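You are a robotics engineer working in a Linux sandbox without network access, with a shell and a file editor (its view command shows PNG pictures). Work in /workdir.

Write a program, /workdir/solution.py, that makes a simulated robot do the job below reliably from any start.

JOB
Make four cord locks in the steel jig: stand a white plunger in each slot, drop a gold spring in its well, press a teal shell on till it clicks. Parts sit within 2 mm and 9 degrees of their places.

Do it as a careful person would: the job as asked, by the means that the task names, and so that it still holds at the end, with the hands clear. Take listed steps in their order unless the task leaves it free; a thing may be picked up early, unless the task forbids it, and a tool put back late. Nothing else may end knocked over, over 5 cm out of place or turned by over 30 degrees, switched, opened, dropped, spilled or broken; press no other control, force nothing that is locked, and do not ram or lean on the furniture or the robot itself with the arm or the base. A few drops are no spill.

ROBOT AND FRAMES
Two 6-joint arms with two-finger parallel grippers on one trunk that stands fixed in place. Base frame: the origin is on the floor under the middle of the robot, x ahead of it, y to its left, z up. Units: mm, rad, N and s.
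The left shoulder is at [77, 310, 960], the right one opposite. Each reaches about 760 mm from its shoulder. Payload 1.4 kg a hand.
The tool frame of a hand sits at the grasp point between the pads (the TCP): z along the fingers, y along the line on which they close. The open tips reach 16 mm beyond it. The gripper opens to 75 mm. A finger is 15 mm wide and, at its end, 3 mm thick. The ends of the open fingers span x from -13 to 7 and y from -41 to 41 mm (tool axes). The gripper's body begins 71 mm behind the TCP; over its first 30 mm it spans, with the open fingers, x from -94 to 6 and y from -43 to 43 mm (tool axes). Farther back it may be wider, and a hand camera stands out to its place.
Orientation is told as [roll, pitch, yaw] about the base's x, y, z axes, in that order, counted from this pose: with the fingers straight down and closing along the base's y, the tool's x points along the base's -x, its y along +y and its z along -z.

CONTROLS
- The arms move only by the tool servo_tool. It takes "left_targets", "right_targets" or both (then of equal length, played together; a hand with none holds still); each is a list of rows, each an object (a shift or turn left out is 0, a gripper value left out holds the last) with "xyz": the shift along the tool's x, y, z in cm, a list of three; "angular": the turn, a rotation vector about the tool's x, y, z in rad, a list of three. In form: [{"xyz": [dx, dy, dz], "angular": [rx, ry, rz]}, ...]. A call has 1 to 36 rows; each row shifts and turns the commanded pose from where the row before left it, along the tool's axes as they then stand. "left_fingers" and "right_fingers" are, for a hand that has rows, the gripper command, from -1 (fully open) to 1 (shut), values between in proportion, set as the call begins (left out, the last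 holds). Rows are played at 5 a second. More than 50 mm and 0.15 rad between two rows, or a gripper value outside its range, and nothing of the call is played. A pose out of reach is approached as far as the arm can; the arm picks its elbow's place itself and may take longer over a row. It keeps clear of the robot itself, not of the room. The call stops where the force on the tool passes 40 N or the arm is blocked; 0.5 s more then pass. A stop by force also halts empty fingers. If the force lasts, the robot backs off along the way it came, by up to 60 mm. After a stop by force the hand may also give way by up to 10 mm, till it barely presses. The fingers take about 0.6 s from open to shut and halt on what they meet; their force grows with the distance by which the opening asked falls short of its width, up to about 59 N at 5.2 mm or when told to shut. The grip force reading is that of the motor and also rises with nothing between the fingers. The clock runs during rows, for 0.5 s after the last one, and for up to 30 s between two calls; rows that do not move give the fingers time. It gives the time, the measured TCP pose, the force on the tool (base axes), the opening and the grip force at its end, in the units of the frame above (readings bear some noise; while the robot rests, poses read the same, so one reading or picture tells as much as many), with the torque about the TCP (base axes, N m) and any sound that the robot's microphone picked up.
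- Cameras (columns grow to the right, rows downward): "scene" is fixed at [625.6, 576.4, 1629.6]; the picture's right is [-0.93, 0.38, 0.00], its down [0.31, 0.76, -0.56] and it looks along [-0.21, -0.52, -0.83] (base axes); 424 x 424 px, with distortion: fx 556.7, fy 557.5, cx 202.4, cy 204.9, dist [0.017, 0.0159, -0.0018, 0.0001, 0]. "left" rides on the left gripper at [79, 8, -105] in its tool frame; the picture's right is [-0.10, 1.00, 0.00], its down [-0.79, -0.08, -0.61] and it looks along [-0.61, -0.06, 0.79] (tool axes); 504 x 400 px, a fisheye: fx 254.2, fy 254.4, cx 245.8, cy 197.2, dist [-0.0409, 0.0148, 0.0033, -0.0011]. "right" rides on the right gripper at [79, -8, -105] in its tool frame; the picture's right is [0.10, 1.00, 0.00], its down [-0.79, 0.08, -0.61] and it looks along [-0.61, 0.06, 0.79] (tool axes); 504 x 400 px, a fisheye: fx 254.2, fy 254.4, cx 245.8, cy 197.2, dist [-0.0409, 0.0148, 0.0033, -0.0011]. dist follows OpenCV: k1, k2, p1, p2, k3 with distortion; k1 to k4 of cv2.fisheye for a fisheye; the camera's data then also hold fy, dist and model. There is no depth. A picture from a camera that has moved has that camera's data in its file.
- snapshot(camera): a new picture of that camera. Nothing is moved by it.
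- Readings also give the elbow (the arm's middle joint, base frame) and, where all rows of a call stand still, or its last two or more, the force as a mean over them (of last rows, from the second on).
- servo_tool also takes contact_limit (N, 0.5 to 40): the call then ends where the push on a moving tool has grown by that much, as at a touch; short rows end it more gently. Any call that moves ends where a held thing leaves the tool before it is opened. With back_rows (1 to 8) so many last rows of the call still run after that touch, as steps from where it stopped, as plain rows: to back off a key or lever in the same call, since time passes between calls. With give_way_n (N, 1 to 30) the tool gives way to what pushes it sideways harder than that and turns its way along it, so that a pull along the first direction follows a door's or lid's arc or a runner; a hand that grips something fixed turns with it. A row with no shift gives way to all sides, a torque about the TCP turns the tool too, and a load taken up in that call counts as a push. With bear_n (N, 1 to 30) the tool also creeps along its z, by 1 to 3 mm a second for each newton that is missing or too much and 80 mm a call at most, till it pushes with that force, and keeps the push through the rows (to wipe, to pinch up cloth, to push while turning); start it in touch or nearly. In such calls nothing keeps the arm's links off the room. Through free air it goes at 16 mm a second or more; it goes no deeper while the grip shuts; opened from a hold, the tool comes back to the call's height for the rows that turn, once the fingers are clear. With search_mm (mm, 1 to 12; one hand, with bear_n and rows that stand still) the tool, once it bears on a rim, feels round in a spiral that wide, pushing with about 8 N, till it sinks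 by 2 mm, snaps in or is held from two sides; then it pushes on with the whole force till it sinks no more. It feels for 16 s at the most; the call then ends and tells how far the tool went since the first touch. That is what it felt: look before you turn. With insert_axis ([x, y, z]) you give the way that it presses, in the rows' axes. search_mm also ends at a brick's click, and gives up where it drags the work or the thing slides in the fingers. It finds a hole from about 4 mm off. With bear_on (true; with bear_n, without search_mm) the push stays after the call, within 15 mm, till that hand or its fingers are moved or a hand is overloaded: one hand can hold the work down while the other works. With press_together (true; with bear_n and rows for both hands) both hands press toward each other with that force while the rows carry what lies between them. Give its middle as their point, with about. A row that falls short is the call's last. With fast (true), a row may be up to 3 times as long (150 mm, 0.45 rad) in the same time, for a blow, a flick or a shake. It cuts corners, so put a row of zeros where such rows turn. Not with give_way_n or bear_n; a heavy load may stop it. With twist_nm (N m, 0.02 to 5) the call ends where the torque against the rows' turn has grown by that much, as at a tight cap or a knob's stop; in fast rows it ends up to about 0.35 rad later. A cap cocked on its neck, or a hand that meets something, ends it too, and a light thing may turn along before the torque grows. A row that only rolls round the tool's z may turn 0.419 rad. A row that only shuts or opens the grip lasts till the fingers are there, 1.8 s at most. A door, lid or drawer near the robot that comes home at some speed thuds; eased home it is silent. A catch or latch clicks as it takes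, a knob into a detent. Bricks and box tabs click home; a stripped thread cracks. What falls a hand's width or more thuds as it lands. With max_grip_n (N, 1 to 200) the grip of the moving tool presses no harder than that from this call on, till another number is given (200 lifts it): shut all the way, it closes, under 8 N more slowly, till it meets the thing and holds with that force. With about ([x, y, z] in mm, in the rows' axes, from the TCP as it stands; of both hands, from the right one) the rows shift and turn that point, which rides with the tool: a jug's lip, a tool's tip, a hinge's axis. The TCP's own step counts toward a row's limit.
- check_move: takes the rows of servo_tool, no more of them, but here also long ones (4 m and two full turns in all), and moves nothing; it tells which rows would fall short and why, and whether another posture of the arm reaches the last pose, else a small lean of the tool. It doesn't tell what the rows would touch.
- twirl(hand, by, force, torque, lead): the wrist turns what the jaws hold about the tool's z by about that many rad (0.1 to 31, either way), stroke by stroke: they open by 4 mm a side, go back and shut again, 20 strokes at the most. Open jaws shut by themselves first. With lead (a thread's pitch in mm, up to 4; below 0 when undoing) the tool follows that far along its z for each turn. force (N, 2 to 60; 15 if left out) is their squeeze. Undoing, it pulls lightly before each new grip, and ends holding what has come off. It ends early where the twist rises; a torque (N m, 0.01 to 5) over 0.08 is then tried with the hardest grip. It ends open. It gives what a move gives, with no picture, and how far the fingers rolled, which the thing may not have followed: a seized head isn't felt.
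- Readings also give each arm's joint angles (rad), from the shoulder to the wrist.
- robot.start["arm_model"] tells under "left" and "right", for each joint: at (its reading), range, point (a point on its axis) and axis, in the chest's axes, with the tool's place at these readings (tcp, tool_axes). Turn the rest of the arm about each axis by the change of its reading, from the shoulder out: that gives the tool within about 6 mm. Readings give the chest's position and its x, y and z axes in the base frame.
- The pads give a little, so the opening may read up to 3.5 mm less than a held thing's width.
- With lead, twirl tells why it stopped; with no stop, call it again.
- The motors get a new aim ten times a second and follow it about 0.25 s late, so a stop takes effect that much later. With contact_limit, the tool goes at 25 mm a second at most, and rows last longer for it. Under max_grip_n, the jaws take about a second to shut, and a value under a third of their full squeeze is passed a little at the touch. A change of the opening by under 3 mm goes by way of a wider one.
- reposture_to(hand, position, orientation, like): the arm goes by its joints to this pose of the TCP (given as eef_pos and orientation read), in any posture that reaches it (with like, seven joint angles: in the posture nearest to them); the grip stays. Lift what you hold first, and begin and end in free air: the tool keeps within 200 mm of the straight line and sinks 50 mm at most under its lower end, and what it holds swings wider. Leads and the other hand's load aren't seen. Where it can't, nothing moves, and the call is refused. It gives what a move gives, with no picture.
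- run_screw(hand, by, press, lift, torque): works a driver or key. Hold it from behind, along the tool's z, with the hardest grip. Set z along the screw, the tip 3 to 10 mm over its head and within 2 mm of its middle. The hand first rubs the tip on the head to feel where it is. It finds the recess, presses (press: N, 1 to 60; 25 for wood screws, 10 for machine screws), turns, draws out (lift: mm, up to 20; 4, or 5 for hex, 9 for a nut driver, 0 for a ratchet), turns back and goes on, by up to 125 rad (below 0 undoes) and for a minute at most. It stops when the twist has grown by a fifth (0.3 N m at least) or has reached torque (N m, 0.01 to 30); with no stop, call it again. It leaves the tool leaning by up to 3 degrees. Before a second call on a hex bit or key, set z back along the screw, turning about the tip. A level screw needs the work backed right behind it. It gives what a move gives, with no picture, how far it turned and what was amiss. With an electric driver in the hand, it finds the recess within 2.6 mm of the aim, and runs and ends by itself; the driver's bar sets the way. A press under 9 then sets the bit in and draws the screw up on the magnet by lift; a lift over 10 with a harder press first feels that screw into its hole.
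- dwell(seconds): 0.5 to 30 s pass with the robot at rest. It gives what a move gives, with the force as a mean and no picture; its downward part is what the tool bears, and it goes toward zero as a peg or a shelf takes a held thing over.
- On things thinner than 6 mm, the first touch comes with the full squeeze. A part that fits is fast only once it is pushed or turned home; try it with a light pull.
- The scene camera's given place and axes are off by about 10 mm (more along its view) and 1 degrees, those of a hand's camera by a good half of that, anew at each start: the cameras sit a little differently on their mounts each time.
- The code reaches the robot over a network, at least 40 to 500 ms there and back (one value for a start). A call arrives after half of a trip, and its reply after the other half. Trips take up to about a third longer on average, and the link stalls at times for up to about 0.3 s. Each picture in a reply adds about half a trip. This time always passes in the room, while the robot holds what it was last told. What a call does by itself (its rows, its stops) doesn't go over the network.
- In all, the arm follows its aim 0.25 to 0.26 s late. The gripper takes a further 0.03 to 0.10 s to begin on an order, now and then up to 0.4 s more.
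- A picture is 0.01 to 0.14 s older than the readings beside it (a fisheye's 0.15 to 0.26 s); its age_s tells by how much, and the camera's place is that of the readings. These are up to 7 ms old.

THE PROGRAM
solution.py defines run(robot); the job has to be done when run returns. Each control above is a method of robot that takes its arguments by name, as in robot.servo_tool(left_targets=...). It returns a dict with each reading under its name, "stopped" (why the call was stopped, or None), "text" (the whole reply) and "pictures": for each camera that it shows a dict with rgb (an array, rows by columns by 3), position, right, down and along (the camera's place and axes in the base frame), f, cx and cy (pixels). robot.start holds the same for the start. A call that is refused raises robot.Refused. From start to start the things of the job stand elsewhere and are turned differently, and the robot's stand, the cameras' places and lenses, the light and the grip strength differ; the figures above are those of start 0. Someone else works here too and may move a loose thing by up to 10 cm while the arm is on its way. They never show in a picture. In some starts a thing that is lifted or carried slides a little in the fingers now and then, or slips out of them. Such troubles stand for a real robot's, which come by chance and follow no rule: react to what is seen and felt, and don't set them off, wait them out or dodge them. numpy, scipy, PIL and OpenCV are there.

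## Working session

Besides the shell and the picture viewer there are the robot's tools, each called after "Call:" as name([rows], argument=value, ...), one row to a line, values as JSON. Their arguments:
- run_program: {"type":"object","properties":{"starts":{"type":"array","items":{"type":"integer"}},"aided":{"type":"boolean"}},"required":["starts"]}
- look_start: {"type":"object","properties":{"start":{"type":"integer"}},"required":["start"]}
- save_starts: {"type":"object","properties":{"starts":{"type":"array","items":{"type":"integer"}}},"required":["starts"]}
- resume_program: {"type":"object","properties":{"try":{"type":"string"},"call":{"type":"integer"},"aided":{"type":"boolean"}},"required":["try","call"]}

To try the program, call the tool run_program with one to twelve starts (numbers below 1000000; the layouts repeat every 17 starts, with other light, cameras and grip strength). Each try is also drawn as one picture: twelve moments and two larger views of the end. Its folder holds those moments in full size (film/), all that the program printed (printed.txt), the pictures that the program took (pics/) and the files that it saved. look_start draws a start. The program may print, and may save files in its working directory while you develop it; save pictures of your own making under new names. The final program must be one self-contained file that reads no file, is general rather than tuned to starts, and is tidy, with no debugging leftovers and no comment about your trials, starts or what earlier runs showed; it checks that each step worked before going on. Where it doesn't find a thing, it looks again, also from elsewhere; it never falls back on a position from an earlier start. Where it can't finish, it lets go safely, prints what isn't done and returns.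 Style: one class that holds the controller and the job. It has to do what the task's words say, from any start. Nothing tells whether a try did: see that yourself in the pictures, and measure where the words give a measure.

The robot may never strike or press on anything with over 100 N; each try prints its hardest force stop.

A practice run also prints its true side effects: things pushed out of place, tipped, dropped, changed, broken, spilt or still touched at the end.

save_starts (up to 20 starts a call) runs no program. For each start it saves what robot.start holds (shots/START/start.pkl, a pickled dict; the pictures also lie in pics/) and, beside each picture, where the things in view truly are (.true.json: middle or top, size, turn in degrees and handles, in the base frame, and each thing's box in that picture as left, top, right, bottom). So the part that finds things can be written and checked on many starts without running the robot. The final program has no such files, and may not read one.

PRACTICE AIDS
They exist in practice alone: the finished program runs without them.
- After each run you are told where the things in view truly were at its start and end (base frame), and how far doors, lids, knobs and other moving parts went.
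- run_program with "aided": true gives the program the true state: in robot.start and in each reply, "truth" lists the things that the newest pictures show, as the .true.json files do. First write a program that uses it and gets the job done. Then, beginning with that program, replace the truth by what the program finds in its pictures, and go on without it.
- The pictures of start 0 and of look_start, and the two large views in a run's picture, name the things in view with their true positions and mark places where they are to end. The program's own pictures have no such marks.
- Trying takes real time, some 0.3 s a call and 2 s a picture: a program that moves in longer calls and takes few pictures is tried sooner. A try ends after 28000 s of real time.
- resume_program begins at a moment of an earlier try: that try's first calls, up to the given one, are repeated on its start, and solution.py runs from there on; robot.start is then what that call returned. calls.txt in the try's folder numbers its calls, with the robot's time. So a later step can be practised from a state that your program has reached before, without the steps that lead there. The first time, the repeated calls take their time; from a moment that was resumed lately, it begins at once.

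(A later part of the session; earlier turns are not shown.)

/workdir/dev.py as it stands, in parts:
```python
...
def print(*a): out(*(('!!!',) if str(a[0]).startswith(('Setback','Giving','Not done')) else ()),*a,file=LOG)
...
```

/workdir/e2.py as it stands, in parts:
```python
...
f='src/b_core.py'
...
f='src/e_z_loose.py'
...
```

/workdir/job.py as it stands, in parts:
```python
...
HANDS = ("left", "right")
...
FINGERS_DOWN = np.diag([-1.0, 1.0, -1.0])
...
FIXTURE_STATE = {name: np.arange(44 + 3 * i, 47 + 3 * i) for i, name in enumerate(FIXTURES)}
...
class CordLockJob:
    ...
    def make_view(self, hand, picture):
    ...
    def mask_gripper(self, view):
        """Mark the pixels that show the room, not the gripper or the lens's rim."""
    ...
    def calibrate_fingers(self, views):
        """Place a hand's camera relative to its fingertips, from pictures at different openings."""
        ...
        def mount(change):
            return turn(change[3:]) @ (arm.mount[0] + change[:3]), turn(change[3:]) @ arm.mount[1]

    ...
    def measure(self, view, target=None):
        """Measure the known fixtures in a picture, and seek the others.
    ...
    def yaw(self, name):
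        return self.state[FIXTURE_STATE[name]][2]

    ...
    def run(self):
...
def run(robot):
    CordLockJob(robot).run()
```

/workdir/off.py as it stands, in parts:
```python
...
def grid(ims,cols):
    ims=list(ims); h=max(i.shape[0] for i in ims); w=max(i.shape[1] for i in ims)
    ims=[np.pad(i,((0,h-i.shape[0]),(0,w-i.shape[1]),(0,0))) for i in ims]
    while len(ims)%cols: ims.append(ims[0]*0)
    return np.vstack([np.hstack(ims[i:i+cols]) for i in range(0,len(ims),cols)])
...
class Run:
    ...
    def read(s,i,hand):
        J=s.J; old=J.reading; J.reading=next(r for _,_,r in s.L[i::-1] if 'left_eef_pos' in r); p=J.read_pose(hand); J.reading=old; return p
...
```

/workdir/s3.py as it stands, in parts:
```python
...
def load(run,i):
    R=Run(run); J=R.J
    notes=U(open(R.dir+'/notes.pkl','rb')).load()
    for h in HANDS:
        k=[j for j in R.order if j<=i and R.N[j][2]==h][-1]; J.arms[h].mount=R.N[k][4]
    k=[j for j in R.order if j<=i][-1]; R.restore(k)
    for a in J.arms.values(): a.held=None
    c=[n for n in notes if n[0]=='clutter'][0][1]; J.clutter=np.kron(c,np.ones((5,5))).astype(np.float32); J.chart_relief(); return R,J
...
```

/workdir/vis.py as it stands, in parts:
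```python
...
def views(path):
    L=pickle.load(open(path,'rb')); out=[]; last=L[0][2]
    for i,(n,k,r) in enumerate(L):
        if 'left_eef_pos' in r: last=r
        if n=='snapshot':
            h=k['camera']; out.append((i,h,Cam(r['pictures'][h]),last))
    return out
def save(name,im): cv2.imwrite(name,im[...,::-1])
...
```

```bash
cd /workdir; ls runs/029_start1012/pics | head -24; cat runs/029_start1012/pics/$(ls runs/029_start1012/pics | grep json | sed -n 5p) | head -c 900; echo; uniq -c runs/029_start1020/printed.txt | head -60 | cut -c1-120; ls runs/029_start1020/pics | wc -l
python3 - <<'P'
import cv2,glob,numpy as np
rows=[]
for s in (1012,1013):
    F=sorted(glob.glob(f'/workdir/runs/029_start{s}/pics/*.png'),key=lambda f:int(f.split('/')[-1].split('_')[0]))
    F=[f for f in F if 'scene' not in f][:12]; print([f.split('/')[-1] for f in F])
    I=[cv2.resize(cv2.imread(f),None,fx=.62,fy=.62,interpolation=cv2.INTER_AREA) for f in F]
    rows+=[np.hstack(I[:6]),np.hstack(I[6:12])]
cv2.imwrite('/workdir/pics/m.png',np.vstack(rows))
P
```

```text
000_left.json
000_left.png
000_right.json
000_right.png
000_scene.json
000_scene.png
004_left.json
004_left.png
006_left.json
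006_left.png
009_left.json
009_left.png
011_left.json
011_left.png
015_right.json
015_right.png
018_right.json
018_right.png
020_right.json
020_right.png
023_right.json
023_right.png
026_right.json
026_right.png
{"position": [305.2, 207.9, 970.4], "right": [0.0975, 0.9951, 0.0135], "down": [0.6732, -0.0759, 0.7355], "along": [0.733, -0.0627, -0.6774], "f": 254.2, "cx": 245.8, "cy": 197.2, "fy": 254.4, "dist": [-0.0409, 0.0148, 0.0033, -0.0011], "model": "fisheye", "age_s": 0.228}
      6 Setback: the fingers closed to 0.0 mm on a plunger.
      1 Setback: the fingers closed to 0.1 mm on a plunger.
      1 Setback: the right hand does not get to a plunger.
      1 Setback: the right hand feels nothing under it.
      2 Setback: the fingers closed to 0.0 mm on a plunger.
      1 Setback: the fingers closed to 4.8 mm on a plunger.
      2 Setback: the fingers closed to 5.6 mm on a plunger.
      1 Setback: the fingers closed to 5.2 mm on a plunger.
      1 Setback: the fingers closed to 0.1 mm on a plunger.
      1 Setback: the right hand does not get to a plunger.
      2 Setback: the fingers closed to 0.1 mm on a plunger.
      2 Setback: the fingers closed to 0.0 mm on a plunger.
      1 Setback: the fingers closed to 0.2 mm on a plunger.
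      2 Setback: the fingers closed to 0.0 mm on a plunger.
      1 Setback: the fingers closed to 0.1 mm on a plunger.
      2 Setback: the fingers closed to 0.0 mm on a plunger.
      1 Setback: the fingers closed to 0.2 mm on a plunger.
      1 Setback: the fingers closed to 0.1 mm on a plunger.
      1 Setback: the fingers closed to 0.0 mm on a plunger.
      4 Setback: the fingers closed to 0.1 mm on a plunger.
      2 Setback: the fingers closed to 0.0 mm on a plunger.
      1 Setback: the fingers closed to 0.1 mm on a plunger.
      1 Setback: the fingers closed to 0.2 mm on a plunger.
      1 Setback: the fingers closed to 0.1 mm on a plunger.
     14 Setback: the spring fixture is not where it was.
      1 Setback: the fingers closed to 0.2 mm on a spring.
      1 Setback: the fingers closed to 0.1 mm on a spring.
      7 Setback: the fingers closed to 0.0 mm on a spring.
      1 Setback: the fingers closed to 0.1 mm on a spring.
      1 Setback: the fingers closed to 0.3 mm on a spring.
      3 Setback: the fingers closed to 0.2 mm on a spring.
      1 Setback: the fingers closed to 0.1 mm on a spring.
      3 Setback: the fingers closed to 0.0 mm on a spring.
      1 Setback: the fingers closed to 0.2 mm on a spring.
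      5 Setback: the fingers closed to 0.0 mm on a spring.
      1 Setback: the fingers closed to 0.2 mm on a spring.
      2 Setback: the fingers closed to 0.1 mm on a spring.
      1 Setback: the fingers closed to 0.0 mm on a spring.
      1 Setback: the fingers closed to 0.4 mm on a spring.
      1 Setback: the fingers closed to 0.1 mm on a spring.
      1 Setback: the fingers closed to 0.2 mm on a spring.
      3 Setback: the fingers closed to 0.0 mm on a spring.
      1 Setback: the fingers closed to 0.2 mm on a spring.
      1 Setback: the fingers closed to 0.5 mm on a spring.
      1 Setback: the fingers closed to 0.1 mm on a spring.
      2 Setback: the fingers closed to 0.0 mm on a spring.
      1 Setback: the fingers closed to 0.1 mm on a spring.
      1 Not done: slot 2 lacks its plunger, spring, shell.
      1 Not done: slot 3 lacks its plunger, spring, shell.
      1 Not done: slot 4 lacks its plunger, spring, shell.
2192
['000_left.png', '000_right.png', '004_left.png', '006_left.png', '009_left.png', '011_left.png', '015_right.png', '018_right.png', '020_right.png', '023_right.png', '026_right.png', '028_right.png']
['000_left.png', '000_right.png', '004_left.png', '006_left.png', '009_left.png', '011_left.png', '015_right.png', '018_right.png', '020_right.png', '023_right.png', '026_right.png', '028_right.png']
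```

View /workdir/pics/m.png

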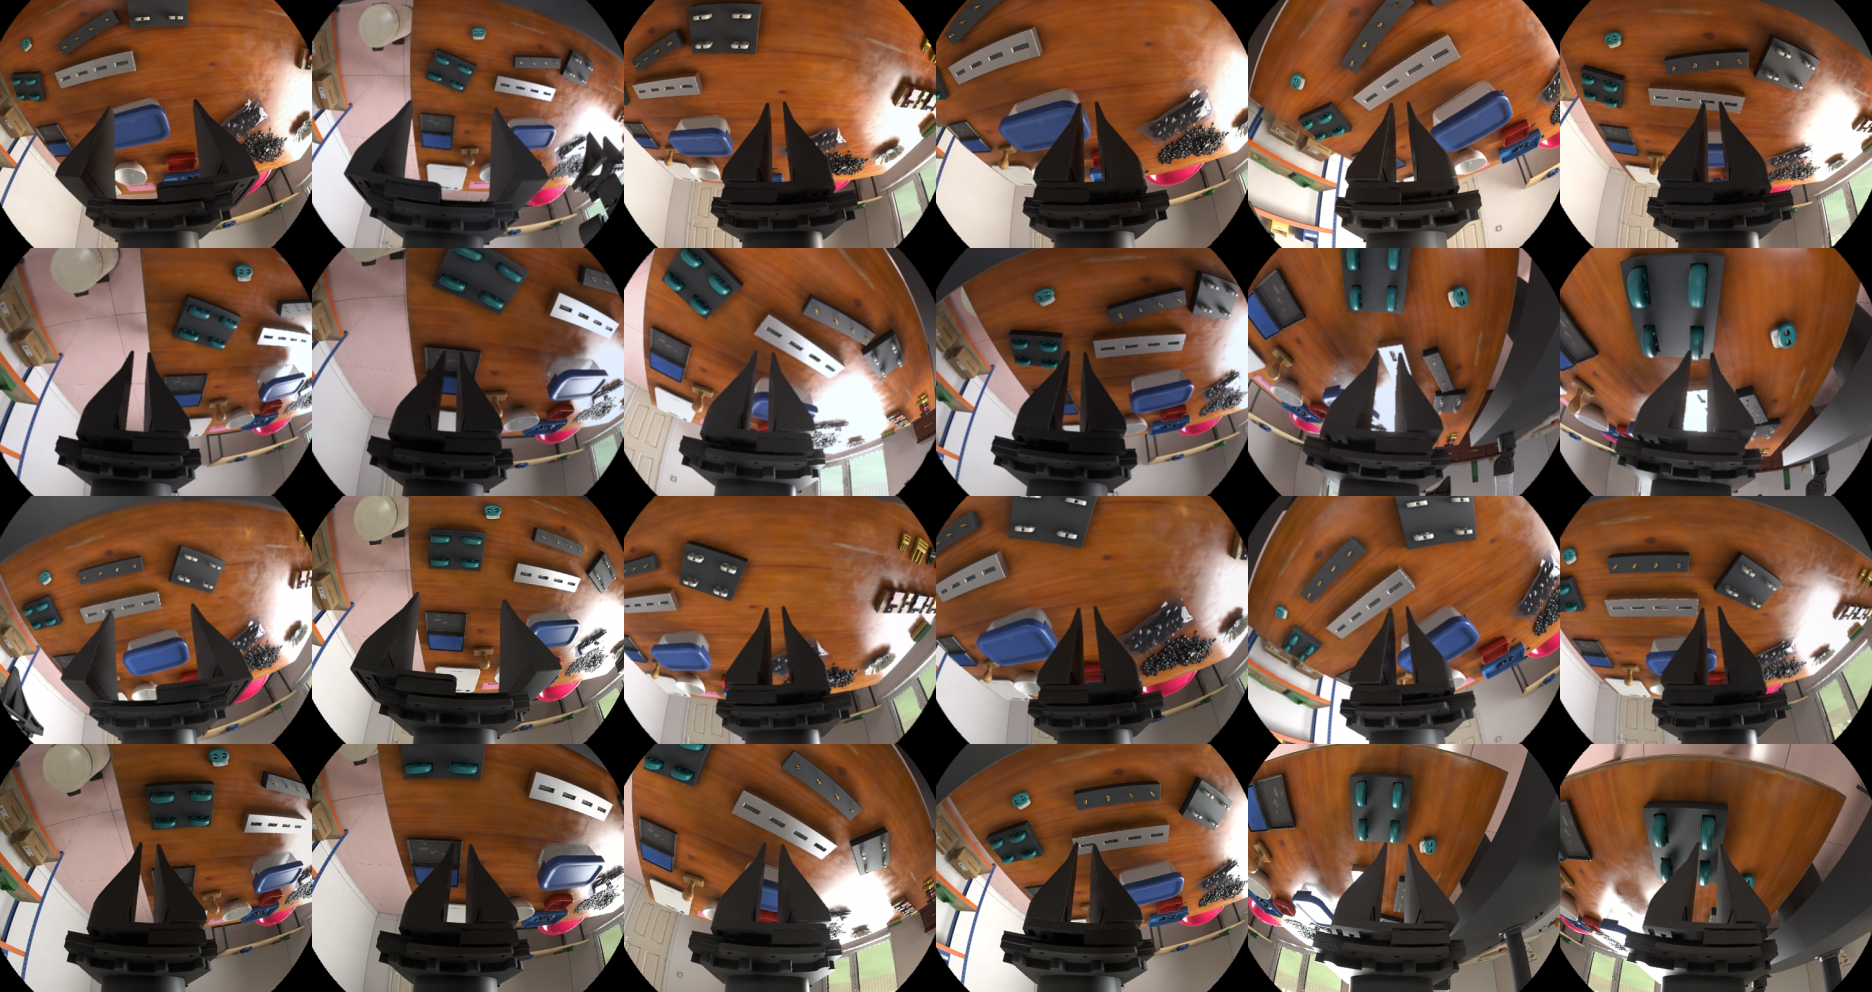

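Call:
save_starts(starts=[1012,1013,1020])

```text
shots/1012: start.pkl, pics/000_scene.true.json, pics/000_right.true.json, pics/000_left.true.json
shots/1013: start.pkl, pics/000_scene.true.json, pics/000_right.true.json, pics/000_left.true.json
shots/1020: start.pkl, pics/000_scene.true.json, pics/000_right.true.json, pics/000_left.true.json
```

```bash
cd /workdir && cat > rp.py <<'P'
from off import *
import os
class Replay:
    def __init__(s,run,cls=CordLockJob):
        s.dir='runs/'+run; n=run.split('start')[1]
        s.start=pickle.load(open(f'shots/{n}/start.pkl','rb')) if os.path.exists(f'shots/{n}/start.pkl') else pickle.load(open(s.dir+'/log.pkl','rb'))[0][2]
        s.J=cls(SimpleNamespace(start=s.start)); s.nominal={h:s.J.arms[h].mount for h in HANDS}
        s.files=sorted((f for f in glob.glob(s.dir+'/pics/*.png') if int(f.split('/')[-1].split('_')[0])),key=lambda f:int(f.split('/')[-1].split('_')[0]))
    def view(s,k,opening=12.0):
        f=s.files[k]; hand='left' if 'left' in f.split('/')[-1] else 'right'; p=json.load(open(f[:-4]+'.json')); p['rgb']=cv2.imread(f)[...,::-1]
        C=Rotation.from_matrix(np.array([p[k] for k in ('right','down','along')]).T).as_matrix(); A=C@s.nominal[hand][1].T
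        r=dict(s.J.reading); r[hand+'_eef_pos']=np.array(p['position'])-A@s.nominal[hand][0]; r[hand+'_orientation']=Rotation.from_matrix(A@FINGERS_DOWN).as_euler('xyz'); r[hand+'_opening']=opening
        s.J.reading=r; v=s.J.make_view(hand,p); v.n=f.split('/')[-1][:-4]; return v
    def survey(s,say=True):
        J=s.J; starts={h:J.make_view(h,s.start['pictures'][h]) for h in HANDS}
        for i,h in enumerate(HANDS):
            starts[h].n='start'+h; views=[starts[h]]+[s.view(4*i+k) for k in range(4)]
            ok=J.calibrate_fingers(views[:2]) or J.calibrate_fingers(views[2:])
            if say: print('calib',ok,J.arms[h].mount[0]-s.nominal[h][0])
            for v in views:
                J.mask_gripper(v); J.overviews.append(J.measure(v))
                if say: s.say(v)
    def say(s,v):
        J=s.J; print(v.n,sorted(v.matched),' '.join(f"{n[:3]}{J.state[FIXTURE_STATE[n]][:2].round()}{np.degrees(J.yaw(n)):.0f}" for n in sorted(J.found)),f'z{J.state[-1]:.1f}',' '.join(f"{n[:3]}:"+','.join(f'{a:.2f}/{b:.1f}' for a,b in m[:2]) for n,m in v.seen.items()))
if __name__=='__main__':
    class D(CordLockJob):
        def stocked(s,view,name,index,state):
            r=CordLockJob.stocked(s,view,name,index,state)
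            if name!='spring': print('     stocked',name,index,state[FIXTURE_STATE[name]].round(1),r)
            return r
    R=Replay(sys.argv[1],D); R.survey()
P
(python3 rp.py 029_start1012 > o_a.txt 2>&1 &  python3 rp.py 029_start1013 > o_b.txt 2>&1; wait); grep -v False o_a.txt | grep -v None| cut -c1-220 | head -30; grep -v False o_b.txt | grep -v None | cut -c1-220 | head -30
```

```text
calib True [-2.36 -0.76 -1.08]
     stocked plunger 0 [ 371.1 -160.6    1.4] True
     stocked plunger 1 [ 371.1 -160.6    1.4] True
     stocked plunger 2 [ 371.1 -160.6    1.4] True
     stocked plunger 3 [ 371.1 -160.6    1.4] True
     stocked shell 0 [ 371.6 -159.5    1.4] True
     stocked shell 1 [ 371.6 -159.5    1.4] True
     stocked shell 2 [ 371.6 -159.5    1.4] True
     stocked shell 3 [ 371.6 -159.5    1.4] True
startleft ['jig', 'plunger', 'shell', 'spring'] jig[370.  44.]-87 plu[ 370. -155.]76 she[ 371. -155.]77 spr[288.  49.]-73 z741.1 jig:0.97/0.7 plu:0.87/0.2 spr:0.84/0.3 she:0.87/0.1
004_left ['jig', 'spring'] jig[371.  47.]-89 plu[ 364. -153.]74 she[ 365. -153.]74 spr[289.  56.]-75 z739.0 jig:0.95/2.0 spr:0.96/1.0
006_left ['jig'] jig[370.  46.]-90 plu[ 361. -155.]73 she[ 361. -155.]73 spr[288.  56.]-76 z738.9 jig:0.99/1.6
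009_left ['jig', 'spring'] jig[369.  46.]-90 plu[ 361. -155.]73 she[ 361. -155.]74 spr[286.  55.]-76 z738.5 jig:0.96/1.5 spr:0.95/0.5 plu:0.69/0.6,0.69/0.6 she:0.64/0.4,0.64/0.4
011_left ['jig', 'spring'] jig[369.  46.]-90 plu[ 361. -155.]73 she[ 361. -155.]73 spr[286.  56.]-76 z738.8 jig:0.93/1.0 spr:0.96/0.6 plu:0.41/0.6,0.41/0.6 she:0.30/0.5,0.30/0.5
calib True [-1.41 11.66  1.4 ]
startright ['jig'] jig[366.  42.]-90 plu[ 355. -159.]73 she[ 355. -159.]73 spr[283.  53.]-76 z738.8 jig:0.44/1.1,0.94/1.2 plu:0.14/0.3,0.14/0.3 she:0.14/0.3,0.14/0.3 spr:0.79/0.2,0.79/0.2
015_right ['jig'] jig[366.  42.]-90 plu[ 355. -159.]72 she[ 355. -159.]73 spr[283.  52.]-76 z738.6 jig:0.90/1.0 plu:0.24/0.9,0.24/0.9 she:0.27/0.9,0.27/0.9
018_right ['plunger', 'shell'] jig[364.  40.]-91 plu[ 352. -162.]71 she[ 352. -162.]71 spr[282.  51.]-77 z741.3 plu:0.12/0.9,0.99/2.4 jig:0.24/2.5,0.30/3.0 she:0.99/0.7 spr:0.18/0.8,0.18/0.8
020_right ['jig', 'spring'] jig[357.  30.]-92 plu[ 340. -172.]70 she[ 340. -172.]70 spr[275.  44.]-78 z741.0 jig:0.14/2.4,0.95/4.7 plu:0.28/2.4,0.30/2.3 spr:0.97/1.0 she:0.28/2.2,0.28/2.2
023_right ['jig', 'spring'] jig[358.  32.]-92 plu[ 342. -171.]70 she[ 342. -171.]70 spr[276.  45.]-78 z741.0 jig:0.93/1.9 spr:0.96/1.1 plu:0.08/0.7,0.08/0.7 she:0.05/0.7,0.05/0.7
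calib True [ 7.59  0.07 -2.92]
     stocked plunger 0 [302.9 167.4   1.2] True
     stocked plunger 1 [302.9 167.4   1.2] True
     stocked plunger 2 [302.9 167.4   1.2] True
     stocked plunger 3 [302.9 167.4   1.2] True
     stocked plunger 1 [ 341.1 -233.8   -1.5] True
     stocked plunger 2 [ 341.1 -233.8   -1.5] True
     stocked plunger 3 [ 341.1 -233.8   -1.5] True
     stocked shell 0 [ 333.3 -225.2   -1.5] True
     stocked shell 1 [ 333.3 -225.2   -1.5] True
     stocked shell 2 [ 333.3 -225.2   -1.5] True
     stocked shell 3 [ 333.3 -225.2   -1.5] True
startleft ['jig', 'plunger', 'shell', 'spring'] jig[354. -19.]-85 plu[ 338. -232.]-86 she[ 338. -232.]-86 spr[265. -21.]-87 z737.8 jig:0.67/1.7,0.96/1.1 plu:0.68/0.4,0.78/0.3 spr:0.94/0.6 she:0.78/0.3
004_left ['jig', 'spring'] jig[345.  -1.]-87 plu[ 324. -213.]-87 she[ 324. -213.]-87 spr[255.  -3.]-88 z736.4 jig:0.60/0.7,0.96/2.2 spr:0.92/0.8
006_left ['jig', 'spring'] jig[344.  -4.]-88 plu[ 317. -215.]-88 she[ 317. -215.]-88 spr[254.  -4.]-89 z735.7 jig:0.98/2.1 spr:0.95/1.3
009_left ['jig', 'spring'] jig[341.  -3.]-89 plu[ 312. -214.]-88 she[ 312. -214.]-88 spr[251.  -2.]-90 z736.8 jig:0.98/1.9 spr:0.97/0.5 plu:0.45/0.5,0.45/0.5 she:0.46/0.5,0.46/0.5
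011_left ['jig', 'spring'] jig[343.  -3.]-89 plu[ 314. -213.]-88 she[ 314. -213.]-88 spr[253.  -2.]-90 z736.9 jig:0.97/1.1 spr:0.96/0.9 plu:0.71/2.0,0.71/2.0 she:0.65/2.0,0.65/2.0
calib True [-5.47  1.33 -2.04]
startright ['jig', 'spring'] jig[346.  -1.]-88 plu[ 319. -211.]-88 she[ 319. -212.]-88 spr[256.  -1.]-89 z738.4 jig:0.60/1.3,0.97/1.5 she:0.07/0.2,0.07/0.3 plu:0.07/0.2,0.07/0.3 spr:0.95/1.3
015_right ['jig', 'spring'] jig[349.   2.]-88 plu[ 324. -209.]-87 she[ 324. -209.]-87 spr[259.   1.]-89 z738.5 plu:0.14/2.5,0.99/6.3 jig:0.82/1.2,0.82/1.2 she:0.09/1.2,0.09/1.3 spr:0.89/0.7
018_right ['jig'] jig[350.   2.]-88 plu[ 325. -209.]-87 she[ 325. -209.]-87 spr[260.   1.]-89 z738.0 jig:0.97/1.2 plu:0.07/0.8,0.07/0.8 she:0.07/0.7,0.07/0.7
020_right ['jig', 'spring'] jig[351.   3.]-87 plu[ 327. -208.]-87 she[ 327. -208.]-87 spr[261.   2.]-88 z738.4 jig:0.94/1.5 spr:0.97/1.1 plu:0.62/0.3,0.62/0.3 she:0.51/0.3,0.51/0.3
023_right ['jig', 'spring'] jig[351.   3.]-87 plu[ 327. -208.]-87 she[ 327. -208.]-87 spr[261.   2.]-88 z739.0 jig:0.94/1.2 spr:0.96/1.0 plu:0.54/2.4,0.54/2.4 she:0.52/2.3,0.52/2.3
```

```bash
cd /workdir && python3 - <<'P'
from rp import *
R=Replay('029_start1020'); R.survey()
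ims=[]
for k in range(8,32):
    v=R.view(k,20.0); ims.append(cv2.putText(np.ascontiguousarray(cv2.resize(v.image,None,fx=.62,fy=.62,interpolation=cv2.INTER_AREA)).astype(np.uint8),v.n,(2,14),0,.5,(255,255,0))); print(v.n,v.read[0].round(),end='; ')
save('pics/m.png',grid(ims,6))
P
```

```text
calib True [ 3.89  0.59 -7.22]
startleft []  z740.0 
004_left ['spring'] spr[573. 131.]90 z739.8 spr:0.83/0.6
006_left ['plunger', 'shell', 'spring'] plu[500. 304.]-58 she[ 519. -111.]-90 spr[571. 132.]87 z742.9 spr:0.61/0.8,0.87/1.1 plu:0.98/1.7 she:0.96/0.7
009_left ['plunger', 'spring'] plu[499. 305.]-58 she[ 516. -111.]-90 spr[569. 132.]87 z742.0 spr:0.92/1.2 plu:0.95/0.7
011_left ['shell'] plu[499. 304.]-58 she[ 517. -112.]-90 spr[569. 130.]87 z742.1 she:0.95/1.4
calib True [ 5.82  2.06 -7.26]
startright ['jig'] jig[ 587. -145.]88 plu[499. 304.]-58 she[ 517. -112.]-90 spr[569. 130.]87 z742.0 jig:0.87/0.6
015_right ['shell'] jig[ 604. -133.]88 plu[499. 303.]-58 she[ 517. -113.]-90 spr[569. 130.]86 z741.4 jig:0.24/0.2,0.70/1.0 she:0.62/0.5,0.93/1.4
018_right ['jig', 'shell'] jig[ 607. -124.]89 plu[500. 307.]-58 she[ 521. -109.]-89 spr[571. 134.]87 z742.5 she:0.93/0.8 jig:0.93/1.7
020_right ['jig', 'shell'] jig[ 605. -121.]88 plu[500. 309.]-58 she[ 520. -107.]-90 spr[571. 136.]87 z742.8 jig:0.91/1.7 she:0.96/0.9
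023_right [] jig[ 605. -121.]88 plu[500. 309.]-58 she[ 520. -107.]-90 spr[571. 136.]87 z742.8 
027_left [452. 316. 868.]; 030_left [451. 315. 798.]; 037_left [453. 314. 780.]; 042_left [454. 314. 775.]; 047_left [453. 315. 788.]; 052_left [470. 103. 867.]; 069_left [475. 117. 838.]; 074_left [462. 114. 839.]; 079_left [460. 103. 844.]; 084_left [469.  93. 841.]; 091_right [455.  92. 871.]; 093_right [457.  95. 781.]; 099_right [457.  95. 766.]; 104_right [457.  96. 762.]; 113_left [473. 117. 840.]; 118_left [460. 112. 838.]; 122_left [456. 100. 841.]; 127_left [465.  90. 843.]; 133_right [454.  94. 866.]; 135_right [458.  97. 785.]; 141_right [458.  97. 766.]; 146_right [459.  98. 762.]; 155_left [474. 118. 841.]; 159_left [460. 113. 838.]; 
```

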